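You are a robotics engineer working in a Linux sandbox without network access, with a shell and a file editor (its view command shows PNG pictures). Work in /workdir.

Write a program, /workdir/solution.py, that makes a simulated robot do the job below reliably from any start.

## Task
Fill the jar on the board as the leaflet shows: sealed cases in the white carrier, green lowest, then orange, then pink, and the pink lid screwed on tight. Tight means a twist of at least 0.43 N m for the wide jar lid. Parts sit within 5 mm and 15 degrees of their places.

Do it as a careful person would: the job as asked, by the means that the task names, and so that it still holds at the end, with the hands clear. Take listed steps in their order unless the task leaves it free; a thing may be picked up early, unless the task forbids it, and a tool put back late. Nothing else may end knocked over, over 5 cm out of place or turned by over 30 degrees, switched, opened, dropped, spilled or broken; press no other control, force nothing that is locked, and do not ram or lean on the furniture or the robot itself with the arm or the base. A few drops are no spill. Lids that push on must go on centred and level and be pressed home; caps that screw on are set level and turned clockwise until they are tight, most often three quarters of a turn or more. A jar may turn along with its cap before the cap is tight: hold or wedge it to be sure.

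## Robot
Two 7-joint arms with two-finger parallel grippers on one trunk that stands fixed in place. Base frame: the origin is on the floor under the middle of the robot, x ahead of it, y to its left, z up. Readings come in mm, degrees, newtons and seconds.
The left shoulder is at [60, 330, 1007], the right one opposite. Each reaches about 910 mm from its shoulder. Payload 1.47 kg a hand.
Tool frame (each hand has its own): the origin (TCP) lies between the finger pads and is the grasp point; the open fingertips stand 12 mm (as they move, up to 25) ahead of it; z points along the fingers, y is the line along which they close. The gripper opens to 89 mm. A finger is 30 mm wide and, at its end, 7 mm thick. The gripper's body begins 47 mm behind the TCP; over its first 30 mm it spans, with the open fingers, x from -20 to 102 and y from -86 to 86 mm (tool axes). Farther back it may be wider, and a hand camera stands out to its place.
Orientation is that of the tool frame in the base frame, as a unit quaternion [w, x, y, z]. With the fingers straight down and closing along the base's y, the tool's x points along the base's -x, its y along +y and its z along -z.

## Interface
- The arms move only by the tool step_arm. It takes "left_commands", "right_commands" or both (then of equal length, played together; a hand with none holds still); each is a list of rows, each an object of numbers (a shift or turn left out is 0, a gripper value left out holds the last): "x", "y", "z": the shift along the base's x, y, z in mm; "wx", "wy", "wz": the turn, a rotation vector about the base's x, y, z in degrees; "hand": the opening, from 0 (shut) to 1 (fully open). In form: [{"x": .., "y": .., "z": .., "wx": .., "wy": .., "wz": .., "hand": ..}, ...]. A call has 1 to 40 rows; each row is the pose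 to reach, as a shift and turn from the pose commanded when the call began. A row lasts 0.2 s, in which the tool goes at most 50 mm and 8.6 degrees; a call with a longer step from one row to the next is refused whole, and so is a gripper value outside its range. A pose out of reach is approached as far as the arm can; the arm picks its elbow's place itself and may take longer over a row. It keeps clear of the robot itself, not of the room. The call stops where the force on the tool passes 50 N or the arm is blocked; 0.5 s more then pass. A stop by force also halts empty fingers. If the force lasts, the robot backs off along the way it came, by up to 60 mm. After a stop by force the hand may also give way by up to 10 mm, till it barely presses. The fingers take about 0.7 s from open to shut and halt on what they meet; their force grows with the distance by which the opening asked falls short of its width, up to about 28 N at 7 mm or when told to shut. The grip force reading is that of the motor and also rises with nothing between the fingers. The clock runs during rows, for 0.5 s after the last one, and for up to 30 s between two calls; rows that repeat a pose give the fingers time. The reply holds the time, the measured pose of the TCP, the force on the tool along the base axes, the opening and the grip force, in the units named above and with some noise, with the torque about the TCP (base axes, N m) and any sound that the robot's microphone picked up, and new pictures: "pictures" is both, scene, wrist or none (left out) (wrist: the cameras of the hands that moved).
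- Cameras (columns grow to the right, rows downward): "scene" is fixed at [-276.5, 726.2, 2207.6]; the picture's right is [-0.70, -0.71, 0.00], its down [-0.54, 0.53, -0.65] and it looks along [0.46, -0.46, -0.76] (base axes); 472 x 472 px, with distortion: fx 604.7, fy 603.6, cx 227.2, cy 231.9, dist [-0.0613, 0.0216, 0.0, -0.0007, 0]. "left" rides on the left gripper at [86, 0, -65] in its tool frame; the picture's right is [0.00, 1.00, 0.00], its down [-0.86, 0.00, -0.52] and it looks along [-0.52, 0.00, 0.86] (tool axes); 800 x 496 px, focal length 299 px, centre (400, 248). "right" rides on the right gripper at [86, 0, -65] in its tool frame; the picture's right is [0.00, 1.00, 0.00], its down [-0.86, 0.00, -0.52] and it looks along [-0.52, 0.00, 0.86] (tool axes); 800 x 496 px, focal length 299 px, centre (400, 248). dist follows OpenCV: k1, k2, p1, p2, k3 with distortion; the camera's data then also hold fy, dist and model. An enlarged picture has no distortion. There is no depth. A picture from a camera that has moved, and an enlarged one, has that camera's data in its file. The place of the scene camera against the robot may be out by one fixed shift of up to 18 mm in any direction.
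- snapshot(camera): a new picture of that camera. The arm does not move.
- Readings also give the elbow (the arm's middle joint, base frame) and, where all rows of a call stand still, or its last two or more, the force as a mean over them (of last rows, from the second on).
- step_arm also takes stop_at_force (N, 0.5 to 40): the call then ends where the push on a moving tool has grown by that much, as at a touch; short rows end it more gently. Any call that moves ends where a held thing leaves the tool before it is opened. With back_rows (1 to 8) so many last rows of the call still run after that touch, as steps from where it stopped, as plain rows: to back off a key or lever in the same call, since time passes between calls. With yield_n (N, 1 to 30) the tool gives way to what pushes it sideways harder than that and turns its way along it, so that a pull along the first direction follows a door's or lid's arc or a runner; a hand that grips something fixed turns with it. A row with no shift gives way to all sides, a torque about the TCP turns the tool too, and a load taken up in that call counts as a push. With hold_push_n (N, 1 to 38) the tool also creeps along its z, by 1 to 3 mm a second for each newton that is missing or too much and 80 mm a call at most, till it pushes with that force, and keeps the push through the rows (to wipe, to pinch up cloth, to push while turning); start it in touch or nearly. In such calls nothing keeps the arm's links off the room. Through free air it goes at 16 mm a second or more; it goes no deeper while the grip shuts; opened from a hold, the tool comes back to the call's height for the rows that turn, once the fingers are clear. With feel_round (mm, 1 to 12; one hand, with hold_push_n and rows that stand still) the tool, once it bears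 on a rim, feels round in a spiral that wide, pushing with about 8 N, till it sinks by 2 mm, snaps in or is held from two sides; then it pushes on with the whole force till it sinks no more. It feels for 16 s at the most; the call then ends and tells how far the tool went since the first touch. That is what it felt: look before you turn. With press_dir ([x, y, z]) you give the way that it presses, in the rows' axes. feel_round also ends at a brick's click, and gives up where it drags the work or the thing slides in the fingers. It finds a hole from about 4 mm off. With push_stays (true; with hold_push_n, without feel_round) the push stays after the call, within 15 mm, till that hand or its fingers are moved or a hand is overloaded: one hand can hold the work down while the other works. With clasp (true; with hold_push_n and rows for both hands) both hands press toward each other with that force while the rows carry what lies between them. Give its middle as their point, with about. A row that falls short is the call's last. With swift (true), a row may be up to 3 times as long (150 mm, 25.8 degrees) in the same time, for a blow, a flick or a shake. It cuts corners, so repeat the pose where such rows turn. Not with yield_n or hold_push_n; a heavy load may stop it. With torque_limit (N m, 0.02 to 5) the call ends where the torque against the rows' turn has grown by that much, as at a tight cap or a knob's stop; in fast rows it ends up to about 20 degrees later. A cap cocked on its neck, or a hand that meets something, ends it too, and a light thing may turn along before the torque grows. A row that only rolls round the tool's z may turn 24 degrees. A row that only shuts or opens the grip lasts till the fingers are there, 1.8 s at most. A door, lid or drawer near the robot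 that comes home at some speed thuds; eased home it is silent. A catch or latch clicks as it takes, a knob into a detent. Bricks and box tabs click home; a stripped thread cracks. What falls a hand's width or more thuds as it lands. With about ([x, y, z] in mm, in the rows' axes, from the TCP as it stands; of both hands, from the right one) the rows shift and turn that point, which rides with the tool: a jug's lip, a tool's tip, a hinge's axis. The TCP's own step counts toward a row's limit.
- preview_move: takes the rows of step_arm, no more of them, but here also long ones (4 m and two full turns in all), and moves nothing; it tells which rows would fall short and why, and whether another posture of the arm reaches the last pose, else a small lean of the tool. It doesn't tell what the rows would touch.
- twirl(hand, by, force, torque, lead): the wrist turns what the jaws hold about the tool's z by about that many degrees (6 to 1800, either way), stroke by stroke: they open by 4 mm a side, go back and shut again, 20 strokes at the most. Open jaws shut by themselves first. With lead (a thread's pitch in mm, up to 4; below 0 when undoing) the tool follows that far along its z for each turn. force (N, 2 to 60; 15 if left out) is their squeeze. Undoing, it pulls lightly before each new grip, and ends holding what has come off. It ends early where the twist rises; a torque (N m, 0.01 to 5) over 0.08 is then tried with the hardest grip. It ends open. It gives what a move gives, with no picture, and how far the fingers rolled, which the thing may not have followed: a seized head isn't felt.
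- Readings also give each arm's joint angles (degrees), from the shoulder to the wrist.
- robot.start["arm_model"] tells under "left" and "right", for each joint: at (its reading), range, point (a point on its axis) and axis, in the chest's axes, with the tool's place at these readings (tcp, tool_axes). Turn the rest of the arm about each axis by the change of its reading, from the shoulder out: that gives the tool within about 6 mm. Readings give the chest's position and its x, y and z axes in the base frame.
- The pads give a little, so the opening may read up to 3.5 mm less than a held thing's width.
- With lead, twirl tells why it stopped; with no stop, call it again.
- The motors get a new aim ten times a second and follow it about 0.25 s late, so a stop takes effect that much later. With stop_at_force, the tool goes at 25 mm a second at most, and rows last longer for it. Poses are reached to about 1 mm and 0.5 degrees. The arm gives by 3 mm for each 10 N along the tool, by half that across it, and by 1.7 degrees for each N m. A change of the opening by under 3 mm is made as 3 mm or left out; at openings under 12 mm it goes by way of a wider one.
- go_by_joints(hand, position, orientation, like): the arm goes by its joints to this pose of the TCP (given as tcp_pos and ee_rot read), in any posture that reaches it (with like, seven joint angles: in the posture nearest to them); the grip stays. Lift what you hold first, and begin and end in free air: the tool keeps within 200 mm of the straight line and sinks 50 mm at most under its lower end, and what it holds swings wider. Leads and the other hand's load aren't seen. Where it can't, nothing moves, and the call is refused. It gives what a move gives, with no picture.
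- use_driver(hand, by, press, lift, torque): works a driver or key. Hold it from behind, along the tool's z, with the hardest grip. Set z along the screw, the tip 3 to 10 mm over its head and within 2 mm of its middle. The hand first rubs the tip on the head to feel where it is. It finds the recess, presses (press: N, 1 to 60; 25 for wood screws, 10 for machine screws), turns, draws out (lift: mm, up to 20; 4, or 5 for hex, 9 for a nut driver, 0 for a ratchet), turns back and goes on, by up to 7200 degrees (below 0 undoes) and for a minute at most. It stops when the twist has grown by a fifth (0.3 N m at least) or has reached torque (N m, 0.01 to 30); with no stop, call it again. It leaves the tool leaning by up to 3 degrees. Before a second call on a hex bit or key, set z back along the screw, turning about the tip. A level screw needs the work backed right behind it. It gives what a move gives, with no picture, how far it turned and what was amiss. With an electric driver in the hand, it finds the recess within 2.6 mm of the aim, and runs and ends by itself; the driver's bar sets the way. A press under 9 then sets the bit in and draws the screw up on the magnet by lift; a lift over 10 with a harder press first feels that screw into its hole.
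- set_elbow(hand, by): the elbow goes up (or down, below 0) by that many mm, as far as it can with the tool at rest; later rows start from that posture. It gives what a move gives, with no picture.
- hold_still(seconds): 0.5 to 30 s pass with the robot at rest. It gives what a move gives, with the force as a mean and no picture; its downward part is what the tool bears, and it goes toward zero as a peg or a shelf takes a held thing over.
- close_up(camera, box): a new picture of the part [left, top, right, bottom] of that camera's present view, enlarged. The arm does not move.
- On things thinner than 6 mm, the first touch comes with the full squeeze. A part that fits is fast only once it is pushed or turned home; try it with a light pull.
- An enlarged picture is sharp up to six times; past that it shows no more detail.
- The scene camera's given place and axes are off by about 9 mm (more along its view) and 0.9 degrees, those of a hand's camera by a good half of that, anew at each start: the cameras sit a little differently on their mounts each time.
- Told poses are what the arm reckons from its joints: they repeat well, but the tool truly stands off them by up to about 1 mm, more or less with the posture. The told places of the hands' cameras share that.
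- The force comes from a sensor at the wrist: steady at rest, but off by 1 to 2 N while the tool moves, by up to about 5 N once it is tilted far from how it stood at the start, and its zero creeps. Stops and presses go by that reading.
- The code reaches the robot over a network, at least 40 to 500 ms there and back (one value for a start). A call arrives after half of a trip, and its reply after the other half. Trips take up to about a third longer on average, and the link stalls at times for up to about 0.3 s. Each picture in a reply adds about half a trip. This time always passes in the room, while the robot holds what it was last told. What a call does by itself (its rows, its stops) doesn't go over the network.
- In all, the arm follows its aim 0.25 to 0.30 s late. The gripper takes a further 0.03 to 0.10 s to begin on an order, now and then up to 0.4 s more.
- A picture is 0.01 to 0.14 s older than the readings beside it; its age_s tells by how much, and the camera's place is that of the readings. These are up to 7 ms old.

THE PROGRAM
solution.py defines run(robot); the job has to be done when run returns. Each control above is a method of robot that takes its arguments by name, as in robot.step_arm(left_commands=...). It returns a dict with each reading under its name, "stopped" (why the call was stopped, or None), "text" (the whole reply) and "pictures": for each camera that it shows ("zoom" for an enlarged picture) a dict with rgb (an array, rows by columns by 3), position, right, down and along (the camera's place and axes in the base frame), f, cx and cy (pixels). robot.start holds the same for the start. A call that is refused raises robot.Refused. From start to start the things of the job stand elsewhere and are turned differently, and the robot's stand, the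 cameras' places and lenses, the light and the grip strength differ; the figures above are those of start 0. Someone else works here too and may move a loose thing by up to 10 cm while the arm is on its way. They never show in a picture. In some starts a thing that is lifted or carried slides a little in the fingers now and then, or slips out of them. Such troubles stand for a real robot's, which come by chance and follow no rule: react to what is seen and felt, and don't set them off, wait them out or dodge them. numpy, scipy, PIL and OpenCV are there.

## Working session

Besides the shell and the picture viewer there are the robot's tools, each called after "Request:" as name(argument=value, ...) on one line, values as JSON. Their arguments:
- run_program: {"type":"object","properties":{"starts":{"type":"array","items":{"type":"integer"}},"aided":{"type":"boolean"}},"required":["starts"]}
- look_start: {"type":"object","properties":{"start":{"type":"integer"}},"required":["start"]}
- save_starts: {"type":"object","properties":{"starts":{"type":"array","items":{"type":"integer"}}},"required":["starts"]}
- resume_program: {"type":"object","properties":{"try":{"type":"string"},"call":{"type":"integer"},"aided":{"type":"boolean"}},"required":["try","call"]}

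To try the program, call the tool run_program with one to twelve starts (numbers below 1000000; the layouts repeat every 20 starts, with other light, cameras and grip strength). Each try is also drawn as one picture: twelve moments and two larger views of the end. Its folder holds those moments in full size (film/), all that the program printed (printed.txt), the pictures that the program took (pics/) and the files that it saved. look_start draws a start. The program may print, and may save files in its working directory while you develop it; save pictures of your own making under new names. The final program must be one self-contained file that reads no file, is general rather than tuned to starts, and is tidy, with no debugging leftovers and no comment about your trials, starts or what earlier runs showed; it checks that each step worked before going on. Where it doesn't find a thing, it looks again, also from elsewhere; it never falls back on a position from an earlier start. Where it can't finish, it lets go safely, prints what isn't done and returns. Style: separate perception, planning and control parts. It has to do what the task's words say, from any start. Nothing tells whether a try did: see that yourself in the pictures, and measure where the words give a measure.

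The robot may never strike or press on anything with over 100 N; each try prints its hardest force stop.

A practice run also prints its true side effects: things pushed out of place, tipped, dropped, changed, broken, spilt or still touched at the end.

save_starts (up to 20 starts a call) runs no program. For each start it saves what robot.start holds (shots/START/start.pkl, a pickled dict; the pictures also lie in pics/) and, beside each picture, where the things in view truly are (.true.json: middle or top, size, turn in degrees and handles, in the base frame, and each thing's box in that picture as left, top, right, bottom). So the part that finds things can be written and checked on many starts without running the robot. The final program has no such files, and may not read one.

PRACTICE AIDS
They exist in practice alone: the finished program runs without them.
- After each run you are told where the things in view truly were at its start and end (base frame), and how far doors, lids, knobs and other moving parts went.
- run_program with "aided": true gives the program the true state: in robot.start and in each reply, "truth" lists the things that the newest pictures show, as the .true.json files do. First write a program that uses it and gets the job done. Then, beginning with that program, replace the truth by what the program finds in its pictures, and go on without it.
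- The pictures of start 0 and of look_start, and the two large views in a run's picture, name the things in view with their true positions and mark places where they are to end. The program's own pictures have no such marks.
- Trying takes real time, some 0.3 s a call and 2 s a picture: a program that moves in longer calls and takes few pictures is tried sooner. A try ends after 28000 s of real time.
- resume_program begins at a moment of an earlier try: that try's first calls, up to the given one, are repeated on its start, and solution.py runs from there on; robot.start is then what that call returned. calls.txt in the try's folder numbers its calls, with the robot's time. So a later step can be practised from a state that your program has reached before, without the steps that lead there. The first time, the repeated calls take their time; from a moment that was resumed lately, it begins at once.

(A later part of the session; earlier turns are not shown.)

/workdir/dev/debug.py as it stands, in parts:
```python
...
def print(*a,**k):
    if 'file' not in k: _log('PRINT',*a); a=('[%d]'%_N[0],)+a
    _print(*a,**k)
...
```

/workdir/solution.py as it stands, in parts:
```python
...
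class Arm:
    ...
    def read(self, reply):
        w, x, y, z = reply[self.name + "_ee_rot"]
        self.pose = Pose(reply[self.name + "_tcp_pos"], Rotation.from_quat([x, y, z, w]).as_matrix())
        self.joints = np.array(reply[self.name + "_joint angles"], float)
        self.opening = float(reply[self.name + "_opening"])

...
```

View /tmp/a.png

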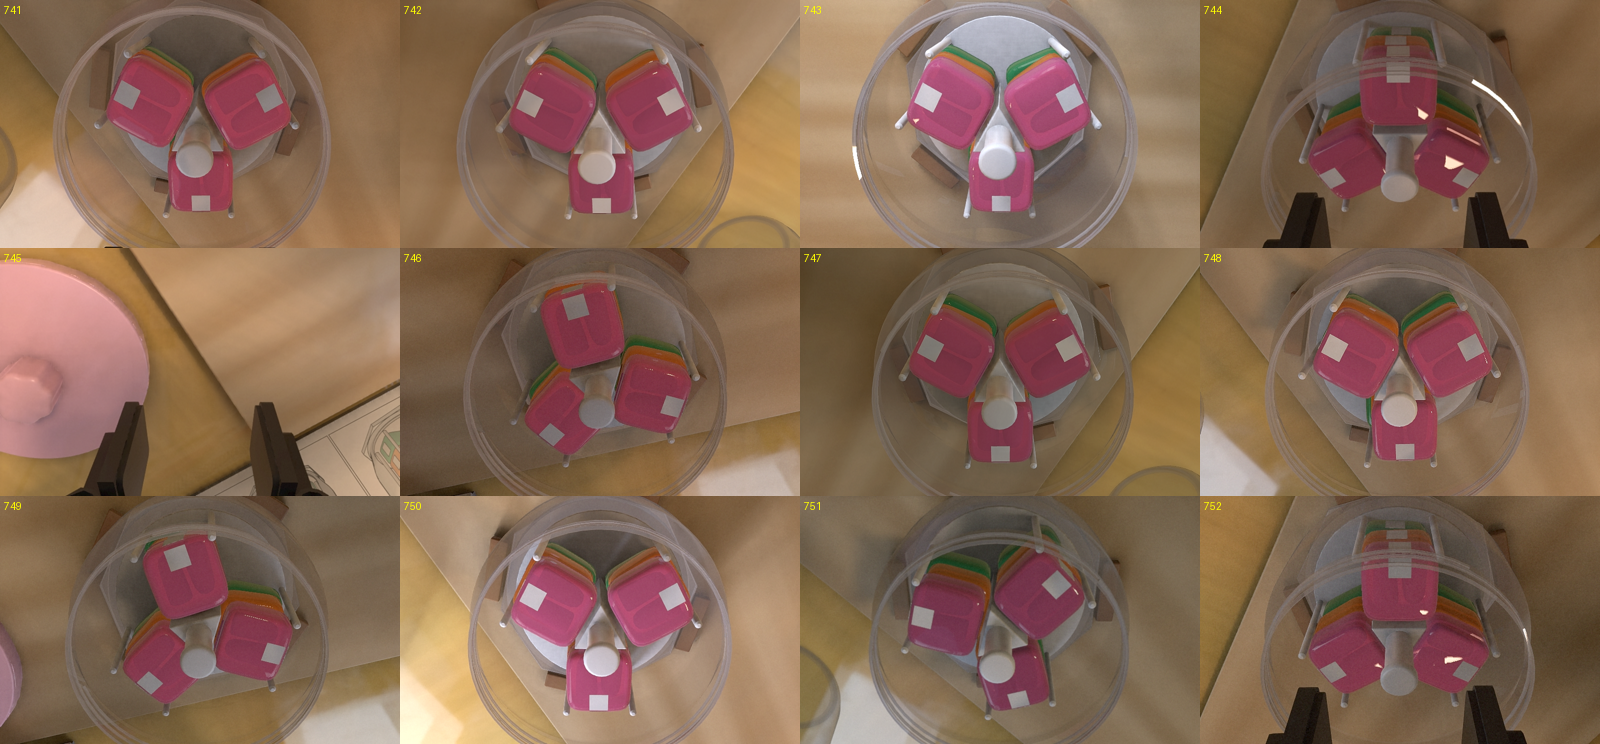

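Request:
run_program(starts=[737,738,753,754,755,756,757,758,759,760,761,762])

```text
start 737: the program ran to its end; ended at 929 s after 565 calls; force stops 0; side effects: none; picture: runs/049_start737/film.png
truly, at the start (base frame, mm): case carrier middle [355.0, 60.0, 805.0], turned -60.0 degrees; sealed case middle [523.0, 310.0, 770.0], turned -72.0 degrees; sealed case middle [373.0, 220.0, 770.0], turned 78.0 degrees; sealed case middle [491.0, -76.0, 770.0], turned 90.0 degrees; sealed case middle [560.0, 248.0, 770.0], turned -96.0 degrees; sealed case middle [438.0, 202.0, 770.0], turned 30.0 degrees; sealed case middle [280.0, -120.0, 765.0], turned -167.0 degrees; sealed case middle [379.0, 279.0, 770.0], turned -62.0 degrees; sealed case middle [314.0, -62.0, 770.0], turned 75.0 degrees; sealed case middle [453.0, 298.0, 770.0], turned 128.0 degrees; wide jar lid middle [475.0, -233.0, 780.0], turned 135.0 degrees; wide jar middle [487.0, 60.0, 810.0], turned -90.0 degrees; jar board middle [427.0, 60.0, 759.0], turned -90.0 degrees; case lid middle [603.0, 392.0, 769.0], turned to -0.0 degrees (shut 0.0, open 170.0); jar lid middle [655.0, 2.0, 859.0], turned -160.0 degrees; spare case middle [603.0, 392.0, 759.0], turned -96.0 degrees
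truly, at the end (base frame, mm): case carrier middle [484.0, 62.0, 809.0], turned -179.0 degrees; sealed case middle [498.0, 86.0, 778.0], turned 150.0 degrees; sealed case middle [497.0, 39.0, 778.0], turned 29.0 degrees; sealed case middle [458.0, 64.0, 778.0], turned -91.0 degrees; sealed case middle [458.0, 63.0, 796.0], turned -88.0 degrees; sealed case middle [495.0, 87.0, 796.0], turned 145.0 degrees; sealed case middle [497.0, 40.0, 796.0], turned 31.0 degrees; sealed case middle [496.0, 87.0, 813.0], turned 149.0 degrees; sealed case middle [455.0, 61.0, 813.0], turned -89.0 degrees; sealed case middle [498.0, 41.0, 813.0], turned 32.0 degrees; wide jar lid middle [487.0, 60.0, 867.0], turned -96.0 degrees
truly, parts that move: case lid turns from 0 (shut) to 170 (open) degrees: -0 at the start, -0 to -0 on the way, -0 at the end; case lid turns from 0 (shut) to 170 (open) degrees: -0 at the start, -0 to -0 on the way, -0 at the end; case lid turns from 0 (shut) to 170 (open) degrees: -0 at the start, -0 to -0 on the way, -0 at the end; case lid turns from 0 (shut) to 170 (open) degrees: -0 at the start, -0 to -0 on the way, -0 at the end
Trouble: the green case is no longer where it was seen.
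Trouble: the orange case did not go down its bay.
Trouble: the pink case did not go down its bay.
Trouble: the pink case did not go down its bay.
Trouble: the pink case did not go down its bay.
Trouble: the pink case did not go down its bay.
Trouble: the pink case did not go down its bay.
Trouble: the pink case did not go down its bay.
Trouble: the pink case did not go down its bay.
Done: the jar is filled and its lid is tight.

start 738: the program ran to its end; ended at 511 s after 321 calls; force stops 0; side effects: none; picture: runs/049_start738/film.png
truly, at the start (base frame, mm): case carrier middle [355.0, 60.0, 805.0], turned -60.0 degrees; sealed case middle [485.0, 319.0, 770.0], turned 122.0 degrees; sealed case middle [575.0, 236.0, 765.0], turned 19.0 degrees; sealed case middle [282.0, -72.0, 766.0], turned 25.0 degrees; sealed case middle [455.0, 185.0, 770.0], turned 126.0 degrees; sealed case middle [296.0, 275.0, 770.0], turned 15.0 degrees; sealed case middle [303.0, -213.0, 770.0], turned 133.0 degrees; sealed case middle [331.0, 350.0, 766.0], turned 33.0 degrees; sealed case middle [391.0, 240.0, 770.0], turned 59.0 degrees; sealed case middle [420.0, 336.0, 770.0], turned 162.0 degrees; wide jar lid middle [456.0, -163.0, 782.0], turned 162.0 degrees; wide jar middle [487.0, 60.0, 810.0], turned -90.0 degrees; jar board middle [427.0, 60.0, 759.0], turned -90.0 degrees; jar lid middle [655.0, 2.0, 859.0], turned -160.0 degrees; knobbed jar middle [655.0, 2.0, 800.0], turned -160.0 degrees; jar leaflet middle [670.0, -275.0, 883.0], turned -90.0 degrees
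truly, at the end (base frame, mm): case carrier middle [487.0, 60.0, 809.0], turned -57.0 degrees; sealed case middle [461.0, 59.0, 778.0], turned -86.0 degrees; sealed case middle [501.0, 37.0, 778.0], turned 32.0 degrees; sealed case middle [500.0, 84.0, 778.0], turned 152.0 degrees; sealed case middle [501.0, 83.0, 796.0], turned 151.0 degrees; sealed case middle [502.0, 36.0, 796.0], turned 35.0 degrees; sealed case middle [462.0, 57.0, 796.0], turned -87.0 degrees; sealed case middle [461.0, 58.0, 813.0], turned -88.0 degrees; sealed case middle [501.0, 37.0, 813.0], turned 33.0 degrees; wide jar lid middle [487.0, 59.0, 867.0], turned -126.0 degrees
truly, parts that move: case lid turns from 0 (shut) to 170 (open) degrees: -0 at the start, -0 to -0 on the way, -0 at the end; case lid turns from 0 (shut) to 170 (open) degrees: -0 at the start, -0 to -0 on the way, -0 at the end; case lid turns from 0 (shut) to 170 (open) degrees: -0 at the start, -0 to -0 on the way, -0 at the end; case lid turns from 0 (shut) to 170 (open) degrees: -0 at the start, -0 to -0 on the way, -0 at the end; case lid turns from 0 (shut) to 170 (open) degrees: -0 at the start, -0 to -0 on the way, -0 at the end
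Trouble: the pink case did not go down its bay.
Done: the jar is filled and its lid is tight.

start 753: the program ran to its end; ended at 571 s after 285 calls; force stops 0; side effects: none; picture: runs/049_start753/film.png
truly, at the start (base frame, mm): case carrier middle [405.0, -40.0, 805.0], turned -60.0 degrees; sealed case middle [474.0, 94.0, 770.0], turned -28.0 degrees; sealed case middle [507.0, 239.0, 770.0], turned 164.0 degrees; sealed case middle [419.0, -294.0, 770.0], turned 132.0 degrees; sealed case middle [331.0, 121.0, 766.0], turned 55.0 degrees; sealed case middle [558.0, 169.0, 770.0], turned -53.0 degrees; sealed case middle [428.0, -150.0, 770.0], turned 32.0 degrees; sealed case middle [487.0, 161.0, 770.0], turned -52.0 degrees; sealed case middle [365.0, -158.0, 770.0], turned 155.0 degrees; sealed case middle [351.0, 251.0, 765.0], turned 180.0 degrees; wide jar lid middle [531.0, -263.0, 782.0], turned -2.0 degrees; wide jar middle [537.0, -40.0, 810.0], turned -90.0 degrees; jar board middle [477.0, -40.0, 759.0], turned -90.0 degrees
truly, at the end (base frame, mm): case carrier middle [537.0, -40.0, 809.0], turned -180.0 degrees; sealed case middle [552.0, -14.0, 778.0], turned 152.0 degrees; sealed case middle [510.0, -39.0, 778.0], turned -90.0 degrees; sealed case middle [511.0, -40.0, 796.0], turned -93.0 degrees; sealed case middle [549.0, -17.0, 796.0], turned 150.0 degrees; sealed case middle [551.0, -16.0, 813.0], turned 151.0 degrees; sealed case middle [551.0, -64.0, 813.0], turned 30.0 degrees; wide jar lid middle [537.0, -40.0, 867.0], turned 69.0 degrees
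truly, parts that move: case lid turns from 0 (shut) to 170 (open) degrees: -0 at the start, -0 to -0 on the way, -0 at the end; case lid turns from 0 (shut) to 170 (open) degrees: -0 at the start, -0 to -0 on the way, -0 at the end; case lid turns from 0 (shut) to 170 (open) degrees: -0 at the start, -0 to -0 on the way, -0 at the end; case lid turns from 0 (shut) to 170 (open) degrees: -0 at the start, -0 to -0 on the way, -0 at the end
Done: the jar is filled and its lid is tight.

start 754: the program ran to its end; ended at 598 s after 289 calls; force stops 0; side effects: none; picture: runs/049_start754/film.png
truly, at the start (base frame, mm): case carrier middle [305.0, 60.0, 805.0], turned -60.0 degrees; sealed case middle [359.0, 245.0, 770.0], turned -53.0 degrees; sealed case middle [233.0, 313.0, 767.0], turned -37.0 degrees; sealed case middle [244.0, -159.0, 770.0], turned -103.0 degrees; sealed case middle [267.0, 239.0, 770.0], turned -120.0 degrees; sealed case middle [462.0, 194.0, 770.0], turned 177.0 degrees; sealed case middle [349.0, -233.0, 765.0], turned 63.0 degrees; sealed case middle [331.0, 332.0, 770.0], turned 22.0 degrees; sealed case middle [302.0, -50.0, 770.0], turned -98.0 degrees; sealed case middle [524.0, 260.0, 766.0], turned -24.0 degrees; wide jar lid middle [435.0, -125.0, 782.0], turned -90.0 degrees; jar lid middle [605.0, 2.0, 859.0], turned -160.0 degrees; wide jar middle [437.0, 60.0, 810.0], turned -90.0 degrees; jar leaflet middle [620.0, -275.0, 883.0], turned -90.0 degrees; jar board middle [377.0, 60.0, 759.0], turned -90.0 degrees; knobbed jar middle [605.0, 2.0, 800.0], turned -160.0 degrees
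truly, at the end (base frame, mm): case carrier middle [438.0, 57.0, 809.0], turned -178.0 degrees; sealed case middle [452.0, 79.0, 778.0], turned 148.0 degrees; sealed case middle [452.0, 32.0, 778.0], turned 37.0 degrees; sealed case middle [410.0, 56.0, 778.0], turned -92.0 degrees; sealed case middle [412.0, 58.0, 796.0], turned -90.0 degrees; sealed case middle [452.0, 34.0, 796.0], turned 33.0 degrees; sealed case middle [450.0, 80.0, 796.0], turned 150.0 degrees; sealed case middle [412.0, 55.0, 813.0], turned -87.0 degrees; sealed case middle [452.0, 80.0, 813.0], turned 153.0 degrees; sealed case middle [453.0, 32.0, 813.0], turned 32.0 degrees; wide jar lid middle [437.0, 59.0, 867.0], turned 39.0 degrees
truly, parts that move: case lid turns from 0 (shut) to 170 (open) degrees: -0 at the start, -0 to -0 on the way, -0 at the end; case lid turns from 0 (shut) to 170 (open) degrees: -0 at the start, -0 to -0 on the way, -0 at the end; case lid turns from 0 (shut) to 170 (open) degrees: -0 at the start, -0 to -0 on the way, -0 at the end; case lid turns from 0 (shut) to 170 (open) degrees: -0 at the start, -0 to -0 on the way, -0 at the end
Trouble: the orange case is no longer where it was seen.
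Done: the jar is filled and its lid is tight.

start 755: the program ran to its end; ended at 510 s after 255 calls; force stops 0; side effects: none; picture: runs/049_start755/film.png
truly, at the start (base frame, mm): case carrier middle [505.0, 10.0, 805.0], turned -60.0 degrees; sealed case middle [657.0, 286.0, 770.0], turned -116.0 degrees; sealed case middle [461.0, 187.0, 770.0], turned -95.0 degrees; sealed case middle [530.0, -122.0, 770.0], turned -144.0 degrees; sealed case middle [708.0, 220.0, 770.0], turned 144.0 degrees; sealed case middle [594.0, -105.0, 770.0], turned 132.0 degrees; sealed case middle [431.0, -230.0, 766.0], turned -113.0 degrees; sealed case middle [724.0, 135.0, 765.0], turned 13.0 degrees; sealed case middle [691.0, -129.0, 770.0], turned -98.0 degrees; sealed case middle [572.0, 190.0, 770.0], turned -175.0 degrees; wide jar lid middle [625.0, -261.0, 782.0], turned -118.0 degrees; jar board middle [577.0, 10.0, 759.0], turned -90.0 degrees; wide jar middle [637.0, 10.0, 810.0], turned -90.0 degrees; spare zip bag middle [777.0, 653.0, 751.0]
truly, at the end (base frame, mm): case carrier middle [636.0, 12.0, 809.0], turned 59.0 degrees; sealed case middle [609.0, 13.0, 778.0], turned -91.0 degrees; sealed case middle [651.0, 35.0, 778.0], turned 149.0 degrees; sealed case middle [647.0, -12.0, 778.0], turned 25.0 degrees; sealed case middle [649.0, -12.0, 796.0], turned 28.0 degrees; sealed case middle [609.0, 11.0, 796.0], turned -87.0 degrees; sealed case middle [651.0, 37.0, 796.0], turned 148.0 degrees; sealed case middle [610.0, 13.0, 813.0], turned -91.0 degrees; sealed case middle [651.0, 36.0, 813.0], turned 150.0 degrees; sealed case middle [649.0, -13.0, 813.0], turned 27.0 degrees; wide jar lid middle [636.0, 10.0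, 867.0], turned -17.0 degrees
truly, parts that move: case lid turns from 0 (shut) to 170 (open) degrees: -0 at the start, -0 to -0 on the way, -0 at the end; case lid turns from 0 (shut) to 170 (open) degrees: -0 at the start, -0 to -0 on the way, -0 at the end; case lid turns from 0 (shut) to 170 (open) degrees: -0 at the start, -0 to -0 on the way, -0 at the end; case lid turns from 0 (shut) to 170 (open) degrees: -0 at the start, -0 to -0 on the way, -0 at the end
Done: the jar is filled and its lid is tight.

start 756: the program ran to its end; ended at 543 s after 334 calls; force stops 0; side effects: none; picture: runs/049_start756/film.png
truly, at the start (base frame, mm): case carrier middle [279.0, -37.0, 805.0], turned 20.0 degrees; sealed case middle [480.0, 253.0, 765.0], turned -1.0 degrees; sealed case middle [231.0, 87.0, 766.0], turned 132.0 degrees; sealed case middle [381.0, -166.0, 770.0], turned -74.0 degrees; sealed case middle [482.0, 147.0, 770.0], turned 170.0 degrees; sealed case middle [461.0, 60.0, 770.0], turned -170.0 degrees; sealed case middle [307.0, -300.0, 770.0], turned -152.0 degrees; sealed case middle [376.0, 90.0, 770.0], turned -167.0 degrees; sealed case middle [387.0, 188.0, 770.0], turned 44.0 degrees; sealed case middle [296.0, 212.0, 770.0], turned 153.0 degrees; wide jar lid middle [433.0, -289.0, 782.0], turned -164.0 degrees; jar lid middle [605.0, -98.0, 859.0], turned -160.0 degrees; wide jar middle [437.0, -40.0, 810.0], turned -90.0 degrees; jar board middle [377.0, -40.0, 759.0], turned -90.0 degrees; knobbed jar middle [605.0, -98.0, 800.0], turned -160.0 degrees; jar leaflet middle [620.0, -375.0, 883.0], turned -90.0 degrees
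truly, at the end (base frame, mm): case carrier middle [438.0, -40.0, 809.0], turned -58.0 degrees; sealed case middle [453.0, -62.0, 778.0], turned 35.0 degrees; sealed case middle [412.0, -41.0, 778.0], turned -90.0 degrees; sealed case middle [450.0, -15.0, 778.0], turned 150.0 degrees; sealed case middle [447.0, -16.0, 796.0], turned 151.0 degrees; sealed case middle [408.0, -40.0, 796.0], turned -85.0 degrees; sealed case middle [409.0, -40.0, 813.0], turned -88.0 degrees; sealed case middle [452.0, -64.0, 813.0], turned 31.0 degrees; wide jar lid middle [437.0, -40.0, 867.0], turned -62.0 degrees
truly, parts that move: case lid turns from 0 (shut) to 170 (open) degrees: -0 at the start, -0 to -0 on the way, -0 at the end; case lid turns from 0 (shut) to 170 (open) degrees: -0 at the start, -0 to -0 on the way, -0 at the end; case lid turns from 0 (shut) to 170 (open) degrees: -0 at the start, -0 to -0 on the way, -0 at the end; case lid turns from 0 (shut) to 170 (open) degrees: -0 at the start, -0 to -0 on the way, -0 at the end
Trouble: the green case is not seen in its bay.
Trouble: the green case is no longer where it was seen.
Done: the jar is filled and its lid is tight.

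start 757: the program ran to its end; ended at 534 s after 319 calls; force stops 0; side effects: none; picture: runs/049_start757/film.png
truly, at the start (base frame, mm): case carrier middle [355.0, 60.0, 805.0], turned -60.0 degrees; sealed case middle [523.0, 310.0, 770.0], turned -72.0 degrees; sealed case middle [373.0, 220.0, 770.0], turned 78.0 degrees; sealed case middle [491.0, -76.0, 770.0], turned 90.0 degrees; sealed case middle [560.0, 248.0, 770.0], turned -96.0 degrees; sealed case middle [438.0, 202.0, 770.0], turned 30.0 degrees; sealed case middle [280.0, -120.0, 765.0], turned -167.0 degrees; sealed case middle [379.0, 279.0, 770.0], turned -62.0 degrees; sealed case middle [314.0, -62.0, 770.0], turned 75.0 degrees; sealed case middle [453.0, 298.0, 770.0], turned 128.0 degrees; wide jar lid middle [475.0, -233.0, 780.0], turned 135.0 degrees; wide jar middle [487.0, 60.0, 810.0], turned -90.0 degrees; jar board middle [427.0, 60.0, 759.0], turned -90.0 degrees; jar lid middle [655.0, 2.0, 859.0], turned -160.0 degrees; jar leaflet middle [670.0, -275.0, 883.0], turned -90.0 degrees; knobbed jar middle [655.0, 2.0, 800.0], turned -160.0 degrees
truly, at the end (base frame, mm): case carrier middle [489.0, 60.0, 809.0], turned -178.0 degrees; sealed case middle [462.0, 60.0, 778.0], turned -92.0 degrees; sealed case middle [502.0, 82.0, 778.0], turned 153.0 degrees; sealed case middle [502.0, 35.0, 778.0], turned 31.0 degrees; sealed case middle [504.0, 82.0, 796.0], turned 160.0 degrees; sealed case middle [463.0, 59.0, 796.0], turned -89.0 degrees; sealed case middle [504.0, 36.0, 813.0], turned 33.0 degrees; sealed case middle [503.0, 85.0, 813.0], turned 152.0 degrees; sealed case middle [463.0, 60.0, 813.0], turned -88.0 degrees; wide jar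 lid middle [487.0, 59.0, 867.0], turned -155.0 degrees
truly, parts that move: case lid turns from 0 (shut) to 170 (open) degrees: -0 at the start, -0 to -0 on the way, -0 at the end; case lid turns from 0 (shut) to 170 (open) degrees: -0 at the start, -0 to -0 on the way, -0 at the end; case lid turns from 0 (shut) to 170 (open) degrees: -0 at the start, -0 to -0 on the way, -0 at the end; case lid turns from 0 (shut) to 170 (open) degrees: -0 at the start, -0 to -0 on the way, -0 at the end
Done: the jar is filled and its lid is tight.

start 758: the program ran to its end; ended at 540 s after 297 calls; force stops 0; side effects: none; picture: runs/049_start758/film.png
truly, at the start (base frame, mm): case carrier middle [355.0, 60.0, 805.0], turned -60.0 degrees; sealed case middle [485.0, 319.0, 770.0], turned 122.0 degrees; sealed case middle [575.0, 236.0, 765.0], turned 19.0 degrees; sealed case middle [282.0, -72.0, 766.0], turned 25.0 degrees; sealed case middle [455.0, 185.0, 770.0], turned 126.0 degrees; sealed case middle [296.0, 275.0, 770.0], turned 15.0 degrees; sealed case middle [303.0, -213.0, 770.0], turned 133.0 degrees; sealed case middle [331.0, 350.0, 766.0], turned 33.0 degrees; sealed case middle [391.0, 240.0, 770.0], turned 59.0 degrees; sealed case middle [420.0, 336.0, 770.0], turned 162.0 degrees; wide jar lid middle [456.0, -163.0, 782.0], turned 162.0 degrees; case lid middle [603.0, 392.0, 769.0], turned to -0.0 degrees (shut 0.0, open 170.0); spare case middle [603.0, 392.0, 759.0], turned -96.0 degrees; case lid middle [655.0, 385.0, 769.0], turned to -0.0 degrees (shut 0.0, open 170.0); jar lid middle [655.0, 2.0, 859.0], turned -160.0 degrees; case lid middle [604.0, 472.0, 769.0], turned to -0.0 degrees (shut 0.0, open 170.0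)
truly, at the end (base frame, mm): case carrier middle [486.0, 60.0, 809.0], turned -58.0 degrees; sealed case middle [458.0, 59.0, 778.0], turned -89.0 degrees; sealed case middle [500.0, 37.0, 778.0], turned 33.0 degrees; sealed case middle [500.0, 84.0, 778.0], turned 153.0 degrees; sealed case middle [499.0, 83.0, 796.0], turned 154.0 degrees; sealed case middle [459.0, 58.0, 796.0], turned -85.0 degrees; sealed case middle [501.0, 38.0, 796.0], turned 33.0 degrees; sealed case middle [501.0, 36.0, 813.0], turned 33.0 degrees; sealed case middle [459.0, 60.0, 813.0], turned -88.0 degrees; sealed case middle [500.0, 86.0, 813.0], turned 153.0 degrees; wide jar lid middle [487.0, 60.0, 867.0], turned -128.0 degrees
truly, parts that move: case lid turns from 0 (shut) to 170 (open) degrees: -0 at the start, -0 to -0 on the way, -0 at the end; case lid turns from 0 (shut) to 170 (open) degrees: -0 at the start, -0 to -0 on the way, -0 at the end; case lid turns from 0 (shut) to 170 (open) degrees: -0 at the start, -0 to -0 on the way, -0 at the end; case lid turns from 0 (shut) to 170 (open) degrees: -0 at the start, -0 to -0 on the way, -0 at the end
Trouble: the orange case slipped out of the fingers.
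Trouble: the pink case slipped out of the fingers.
Done: the jar is filled and its lid is tight.

start 759: the program ran to its end; ended at 492 s after 289 calls; force stops 0; side effects: none; picture: runs/049_start759/film.png
truly, at the start (base frame, mm): case carrier middle [305.0, -90.0, 805.0], turned -60.0 degrees; sealed case middle [461.0, 21.0, 770.0], turned 119.0 degrees; sealed case middle [315.0, 82.0, 770.0], turned 84.0 degrees; sealed case middle [309.0, -211.0, 770.0], turned -82.0 degrees; sealed case middle [308.0, 156.0, 770.0], turned 136.0 degrees; sealed case middle [393.0, 27.0, 770.0], turned -45.0 degrees; sealed case middle [478.0, -228.0, 770.0], turned 12.0 degrees; sealed case middle [387.0, 162.0, 770.0], turned 123.0 degrees; sealed case middle [231.0, -202.0, 765.0], turned 90.0 degrees; sealed case middle [230.0, 123.0, 765.0], turned -3.0 degrees; wide jar lid middle [427.0, -357.0, 782.0], turned -10.0 degrees; jar leaflet middle [620.0, -425.0, 883.0], turned -90.0 degrees; wide jar middle [437.0, -90.0, 810.0], turned -90.0 degrees; jar lid middle [605.0, -148.0, 859.0], turned -160.0 degrees; jar board middle [377.0, -90.0, 759.0], turned -90.0 degrees; knobbed jar middle [605.0, -148.0, 800.0], turned -160.0 degrees
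truly, at the end (base frame, mm): case carrier middle [438.0, -89.0, 809.0], turned -60.0 degrees; sealed case middle [409.0, -88.0, 778.0], turned -87.0 degrees; sealed case middle [410.0, -89.0, 796.0], turned -90.0 degrees; sealed case middle [452.0, -113.0, 813.0], turned 30.0 degrees; wide jar lid middle [437.0, -90.0, 867.0], turned 86.0 degrees
truly, parts that move: case lid turns from 0 (shut) to 170 (open) degrees: -0 at the start, -0 to -0 on the way, -0 at the end; case lid turns from 0 (shut) to 170 (open) degrees: -0 at the start, -0 to -0 on the way, -0 at the end; case lid turns from 0 (shut) to 170 (open) degrees: -0 at the start, -0 to -0 on the way, -0 at the end; case lid turns from 0 (shut) to 170 (open) degrees: -0 at the start, -0 to -0 on the way, -0 at the end
Done: the jar is filled and its lid is tight.

start 760: the program ran to its end; ended at 440 s after 248 calls; force stops 0; side effects: none; picture: runs/049_start760/film.png
truly, at the start (base frame, mm): case carrier middle [484.0, -2.0, 805.0], turned -87.0 degrees; sealed case middle [603.0, 265.0, 770.0], turned -7.0 degrees; sealed case middle [663.0, 281.0, 770.0], turned 120.0 degrees; sealed case middle [518.0, -104.0, 770.0], turned 33.0 degrees; sealed case middle [705.0, 121.0, 770.0], turned -103.0 degrees; sealed case middle [637.0, 127.0, 770.0], turned -7.0 degrees; sealed case middle [449.0, -244.0, 770.0], turned 116.0 degrees; sealed case middle [575.0, 147.0, 770.0], turned -35.0 degrees; sealed case middle [443.0, -156.0, 770.0], turned -166.0 degrees; sealed case middle [460.0, 271.0, 770.0], turned 12.0 degrees; wide jar lid middle [627.0, -230.0, 782.0], turned 69.0 degrees; jar board middle [577.0, 10.0, 759.0], turned -90.0 degrees; wide jar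 middle [637.0, 10.0, 810.0], turned -90.0 degrees; jar lid middle [805.0, -48.0, 859.0], turned -160.0 degrees
truly, at the end (base frame, mm): case carrier middle [636.0, 8.0, 809.0], turned 178.0 degrees; sealed case middle [609.0, 9.0, 778.0], turned -92.0 degrees; sealed case middle [651.0, 31.0, 778.0], turned 141.0 degrees; sealed case middle [610.0, 12.0, 796.0], turned -89.0 degrees; sealed case middle [652.0, 30.0, 796.0], turned 150.0 degrees; sealed case middle [651.0, 35.0, 813.0], turned 130.0 degrees; sealed case middle [608.0, 10.0, 813.0], turned -91.0 degrees; sealed case middle [649.0, -17.0, 813.0], turned 28.0 degrees; wide jar lid middle [637.0, 10.0, 867.0], turned 135.0 degrees
truly, parts that move: case lid turns from 0 (shut) to 170 (open) degrees: -0 at the start, -0 to -0 on the way, -0 at the end; case lid turns from 0 (shut) to 170 (open) degrees: -0 at the start, -0 to -0 on the way, -0 at the end; case lid turns from 0 (shut) to 170 (open) degrees: -0 at the start, -0 to -0 on the way, -0 at the end; case lid turns from 0 (shut) to 170 (open) degrees: -0 at the start, -0 to -0 on the way, -0 at the end
Done: the jar is filled and its lid is tight.

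start 761: the program ran to its end; ended at 646 s after 321 calls; force stops 0; side effects: none; picture: runs/049_start761/film.png
truly, at the start (base frame, mm): case carrier middle [455.0, -40.0, 805.0], turned -60.0 degrees; sealed case middle [536.0, 83.0, 770.0], turned -18.0 degrees; sealed case middle [677.0, 139.0, 764.0], turned 89.0 degrees; sealed case middle [484.0, -239.0, 770.0], turned -162.0 degrees; sealed case middle [603.0, 219.0, 770.0], turned -123.0 degrees; sealed case middle [445.0, 198.0, 770.0], turned -145.0 degrees; sealed case middle [384.0, -243.0, 767.0], turned -71.0 degrees; sealed case middle [509.0, 191.0, 770.0], turned 110.0 degrees; sealed case middle [472.0, -169.0, 770.0], turned -30.0 degrees; sealed case middle [650.0, 57.0, 770.0], turned 81.0 degrees; wide jar lid middle [585.0, -225.0, 782.0], turned -90.0 degrees; wide jar middle [587.0, -40.0, 810.0], turned -90.0 degrees; jar board middle [527.0, -40.0, 759.0], turned -90.0 degrees; case lid middle [703.0, 292.0, 769.0], turned to -0.0 degrees (shut 0.0, open 170.0); jar lid middle [755.0, -98.0, 859.0], turned -160.0 degrees; spare case middle [703.0, 292.0, 759.0], turned -96.0 degrees
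truly, at the end (base frame, mm): case carrier middle [587.0, -39.0, 809.0], turned -58.0 degrees; sealed case middle [600.0, -62.0, 778.0], turned 35.0 degrees; sealed case middle [601.0, -17.0, 778.0], turned 151.0 degrees; sealed case middle [560.0, -41.0, 778.0], turned -88.0 degrees; sealed case middle [559.0, -42.0, 796.0], turned -87.0 degrees; sealed case middle [600.0, -63.0, 796.0], turned 36.0 degrees; sealed case middle [600.0, -14.0, 796.0], turned 154.0 degrees; sealed case middle [601.0, -63.0, 813.0], turned 32.0 degrees; sealed case middle [560.0, -40.0, 813.0], turned -88.0 degrees; sealed case middle [600.0, -16.0, 813.0], turned 153.0 degrees; wide jar lid middle [587.0, -40.0, 867.0], turned -18.0 degrees
truly, parts that move: case lid turns from 0 (shut) to 170 (open) degrees: -0 at the start, -0 to -0 on the way, -0 at the end; case lid turns from 0 (shut) to 170 (open) degrees: -0 at the start, -0 to -0 on the way, -0 at the end; case lid turns from 0 (shut) to 170 (open) degrees: -0 at the start, -0 to -0 on the way, -0 at the end; case lid turns from 0 (shut) to 170 (open) degrees: -0 at the start, -0 to -0 on the way, -0 at the end
Done: the jar is filled and its lid is tight.

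start 762: the program ran to its end; ended at 495 s after 307 calls; force stops 0; side effects: none; picture: runs/049_start762/film.png
truly, at the start (base frame, mm): case carrier middle [305.0, -40.0, 805.0], turned -60.0 degrees; sealed case middle [483.0, 63.0, 770.0], turned -178.0 degrees; sealed case middle [413.0, 238.0, 770.0], turned 17.0 degrees; sealed case middle [302.0, -174.0, 770.0], turned -80.0 degrees; sealed case middle [305.0, 120.0, 770.0], turned 88.0 degrees; sealed case middle [404.0, -151.0, 770.0], turned -37.0 degrees; sealed case middle [250.0, -270.0, 770.0], turned 55.0 degrees; sealed case middle [521.0, 141.0, 767.0], turned -69.0 degrees; sealed case middle [390.0, 74.0, 770.0], turned -93.0 degrees; sealed case middle [244.0, 232.0, 770.0], turned -176.0 degrees; wide jar lid middle [407.0, -303.0, 782.0], turned -87.0 degrees; jar leaflet middle [620.0, -375.0, 883.0], turned -90.0 degrees; jar lid middle [605.0, -98.0, 859.0], turned -160.0 degrees; wide jar middle [437.0, -40.0, 810.0], turned -90.0 degrees; knobbed jar middle [605.0, -98.0, 800.0], turned -160.0 degrees; jar board middle [377.0, -40.0, 759.0], turned -90.0 degrees
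truly, at the end (base frame, mm): case carrier middle [437.0, -41.0, 809.0], turned 59.0 degrees; sealed case middle [450.0, -63.0, 778.0], turned 28.0 degrees; sealed case middle [411.0, -37.0, 778.0], turned -94.0 degrees; sealed case middle [452.0, -16.0, 778.0], turned 147.0 degrees; sealed case middle [409.0, -41.0, 796.0], turned -93.0 degrees; sealed case middle [449.0, -63.0, 796.0], turned 29.0 degrees; sealed case middle [450.0, -17.0, 796.0], turned 148.0 degrees; sealed case middle [447.0, -64.0, 813.0], turned 28.0 degrees; sealed case middle [450.0, -17.0, 813.0], turned 149.0 degrees; sealed case middle [409.0, -39.0, 813.0], turned -91.0 degrees; wide jar lid middle [437.0, -40.0, 867.0], turned 16.0 degrees
truly, parts that move: case lid turns from 0 (shut) to 170 (open) degrees: -0 at the start, -0 to -0 on the way, -0 at the end; case lid turns from 0 (shut) to 170 (open) degrees: -0 at the start, -0 to -0 on the way, -0 at the end; case lid turns from 0 (shut) to 170 (open) degrees: -0 at the start, -0 to -0 on the way, -0 at the end; case lid turns from 0 (shut) to 170 (open) degrees: -0 at the start, -0 to -0 on the way, -0 at the end
Trouble: the orange case is no longer where it was seen.
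Done: the jar is filled and its lid is tight.
```

```bash
cd /workdir; cmp solution.py /tmp/solution_048.py && echo same; python3 -c "import ast;ast.parse(open('solution.py').read());print('ok')"; wc -l solution.py; ls; cat /tmp/chk.py | head -60
```

```text
same
ok
2383 solution.py
build.sh
dev
exp
pics
runs
shots
solution.py
src
start0
import numpy as np
def check(s,jar,car,cases):
    wc=wj=wa=0
    for x,y,yaw in cases:
        best=None
        for a in (180,60,-60):
            d=(car[2]+60+60)%120-60
            n=np.array(car[:2])+27.5*np.array([np.cos(np.radians(a+d)),np.sin(np.radians(a+d))])
            j=np.array(jar)+27.5*np.array([np.cos(np.radians(a)),np.sin(np.radians(a))])
            e=(np.hypot(x-n[0],y-n[1]),np.hypot(x-j[0],y-j[1]),abs((yaw-(a+90+d)+180)%360-180))
            best=min(best or e,e)
        wc,wj,wa=max(wc,best[0]),max(wj,best[1]),max(wa,best[2])
    print(s,len(cases),'seen; worst vs carrier %.1f mm %.0f deg; vs jar %.1f; carrier off %.1f'%(wc,wa,wj,np.hypot(car[0]-jar[0],car[1]-jar[1])))
if __name__=='__main__':
  check(741,(587,-40),(586,-38,-62),[(602,-16,147),(599,-64,25),(559,-33,-99),(560,-36,-93),(597,-61,27),(602,-14,149),(596,-61,28),(558,-36,-93),(599,-15,148)])
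  check(742,(437,-41),(437,-41,-178),[(452,-18,155),(451,-64,31),(409,-41,-93),(409,-41,-91),(450,-16,150),(452,-64,32),(451,-18,156),(409,-40,-84),(452,-66,32)])
  check(743,(487,60),(487,58,178),[(460,62,-95),(501,34,20),(503,81,151),(462,59,-91),(499,33,33),(503,81,154),(500,34,29),(502,80,149),(461,60,-94)])
  check(744,(487,10),(487,10,178),[(460,11,-95),(500,33,148),(499,-13,27),(461,11,-91),(501,33,142),(502,-13,27),(503,33,149),(501,-15,28),(461,11,-91)])
  check(745,(437,59),(437,60,-61),[(411,63,-89),(450,35,33),(451,83,148),(408,62,-90),(454,81,146),(451,37,32),(452,84,149),(451,35,29),(410,62,-91)])
  check(746,(487,10),(488,10,59),[(503,35,149),(461,10,-91),(503,-16,27),(502,-12,32),(504,34,153),(460,10,-90),(462,9,-90),(504,34,151),(503,-12,31)])
  check(747,(487,60),(487,60,58),[(460,62,-91),(458,60,-86)])
  check(748,(437,10),(437,12,61),[(411,9,-86),(453,32,150),(411,11,-88),(408,11,-89),(451,34,150)])
  check(749,(437,-40),(436,-40,-61),[(450,-16,152),(410,-43,-91),(451,-64,25),(410,-39,-90),(449,-17,156),(408,-39,-86)])
  check(750,(487,9),(488,8,-59),[(502,-15,31),(503,32,156),(460,8,-85),(503,34,156),(503,-16,32),(503,-16,31)])
  check(751,(687,-41),(688,-43,-179),[(700,-66,32),(701,-17,150),(659,-44,-101),(659,-44,-90),(702,-20,152),(701,-65,32),(660,-45,-88),(702,-67,32),(701,-19,153)])
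  check(752,(487,10),(486,9,178),[(500,32,146),(458,10,-93),(501,-13,26),(503,29,150),(459,9,-89),(499,-16,30),(458,9,-91),(502,32,149),(498,-16,28)])
```

```bash
cd /workdir; ls runs | tail -5; ls runs/$(ls runs | tail -1) | head -30; d=$(ls -d runs/*049*760* runs/049/*760* 2>/dev/null | head -1); echo $d; ls $d; grep -rl "true\|truly" runs/*049* 2>/dev/null | head
```

```text
049_start758
049_start759
049_start760
049_start761
049_start762
calls.txt
film
film.png
pics
printed.txt
solution.py
runs/049_start760
calls.txt
film
film.png
pics
printed.txt
solution.py
runs/049_start737/solution.py
runs/049_start738/solution.py
runs/049_start753/solution.py
runs/049_start754/solution.py
runs/049_start755/solution.py
runs/049_start756/solution.py
runs/049_start757/solution.py
runs/049_start758/solution.py
runs/049_start759/solution.py
runs/049_start760/solution.py
```

```bash
cd /workdir; cat runs/049_start760/printed.txt; ls runs/049_start760/film; ls runs/049_start760/pics | tail -25; tail -30 runs/049_start760/calls.txt | cut -c1-200
```

```text
Done: the jar is filled and its lid is tight.
00_0s.png
01_36s.png
02_55s.png
03_81s.png
04_107s.png
05_137s.png
06_160s.png
07_199s.png
08_249s.png
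09_310s.png
10_363s.png
11_440s.png
217_zoom.png
223_zoom.json
223_zoom.png
229_zoom.json
229_zoom.png
232_zoom.json
232_zoom.png
233_zoom.json
233_zoom.png
247_zoom.json
247_zoom.png
248_zoom.json
248_zoom.png
262_zoom.json
262_zoom.png
267_right.json
267_right.png
270_zoom.json
270_zoom.png
277_zoom.json
277_zoom.png
281_zoom.json
281_zoom.png
285_zoom.json
285_zoom.png
219 370.5 s step_arm
220 371.7 s step_arm
221 372.8 s step_arm
222 373.1 s preview_move
223 374.6 s step_arm
224 376.0 s go_by_joints
225 376.2 s close_up
226 383.8 s go_by_joints
227 390.3 s go_by_joints
228 391.5 s step_arm
229 391.7 s snapshot
230 392.4 s preview_move
231 394.0 s step_arm
232 394.2 s close_up
233 395.4 s step_arm
234 397.0 s step_arm
235 398.4 s step_arm
236 400.5 s step_arm
237 407.6 s go_by_joints
238 407.9 s close_up
239 409.3 s step_arm
240 411.2 s step_arm
241 412.4 s step_arm
242 412.6 s close_up
243 431.1 s twirl
244 432.3 s step_arm
245 432.5 s close_up
246 433.0 s preview_move
247 434.2 s step_arm
248 439.9 s go_by_joints
```

View /workdir/runs/049_start760/film.png

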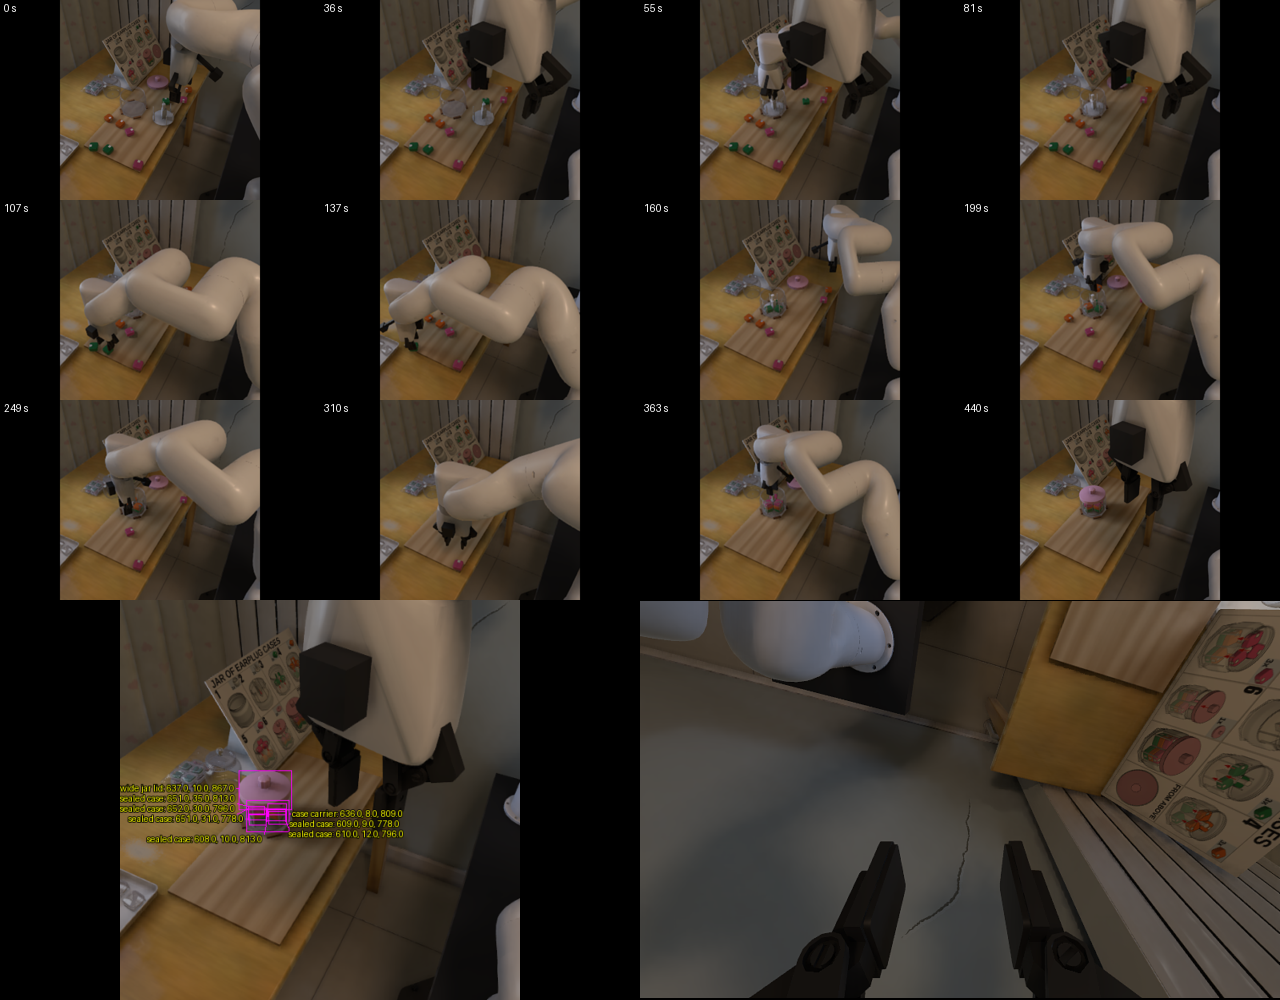

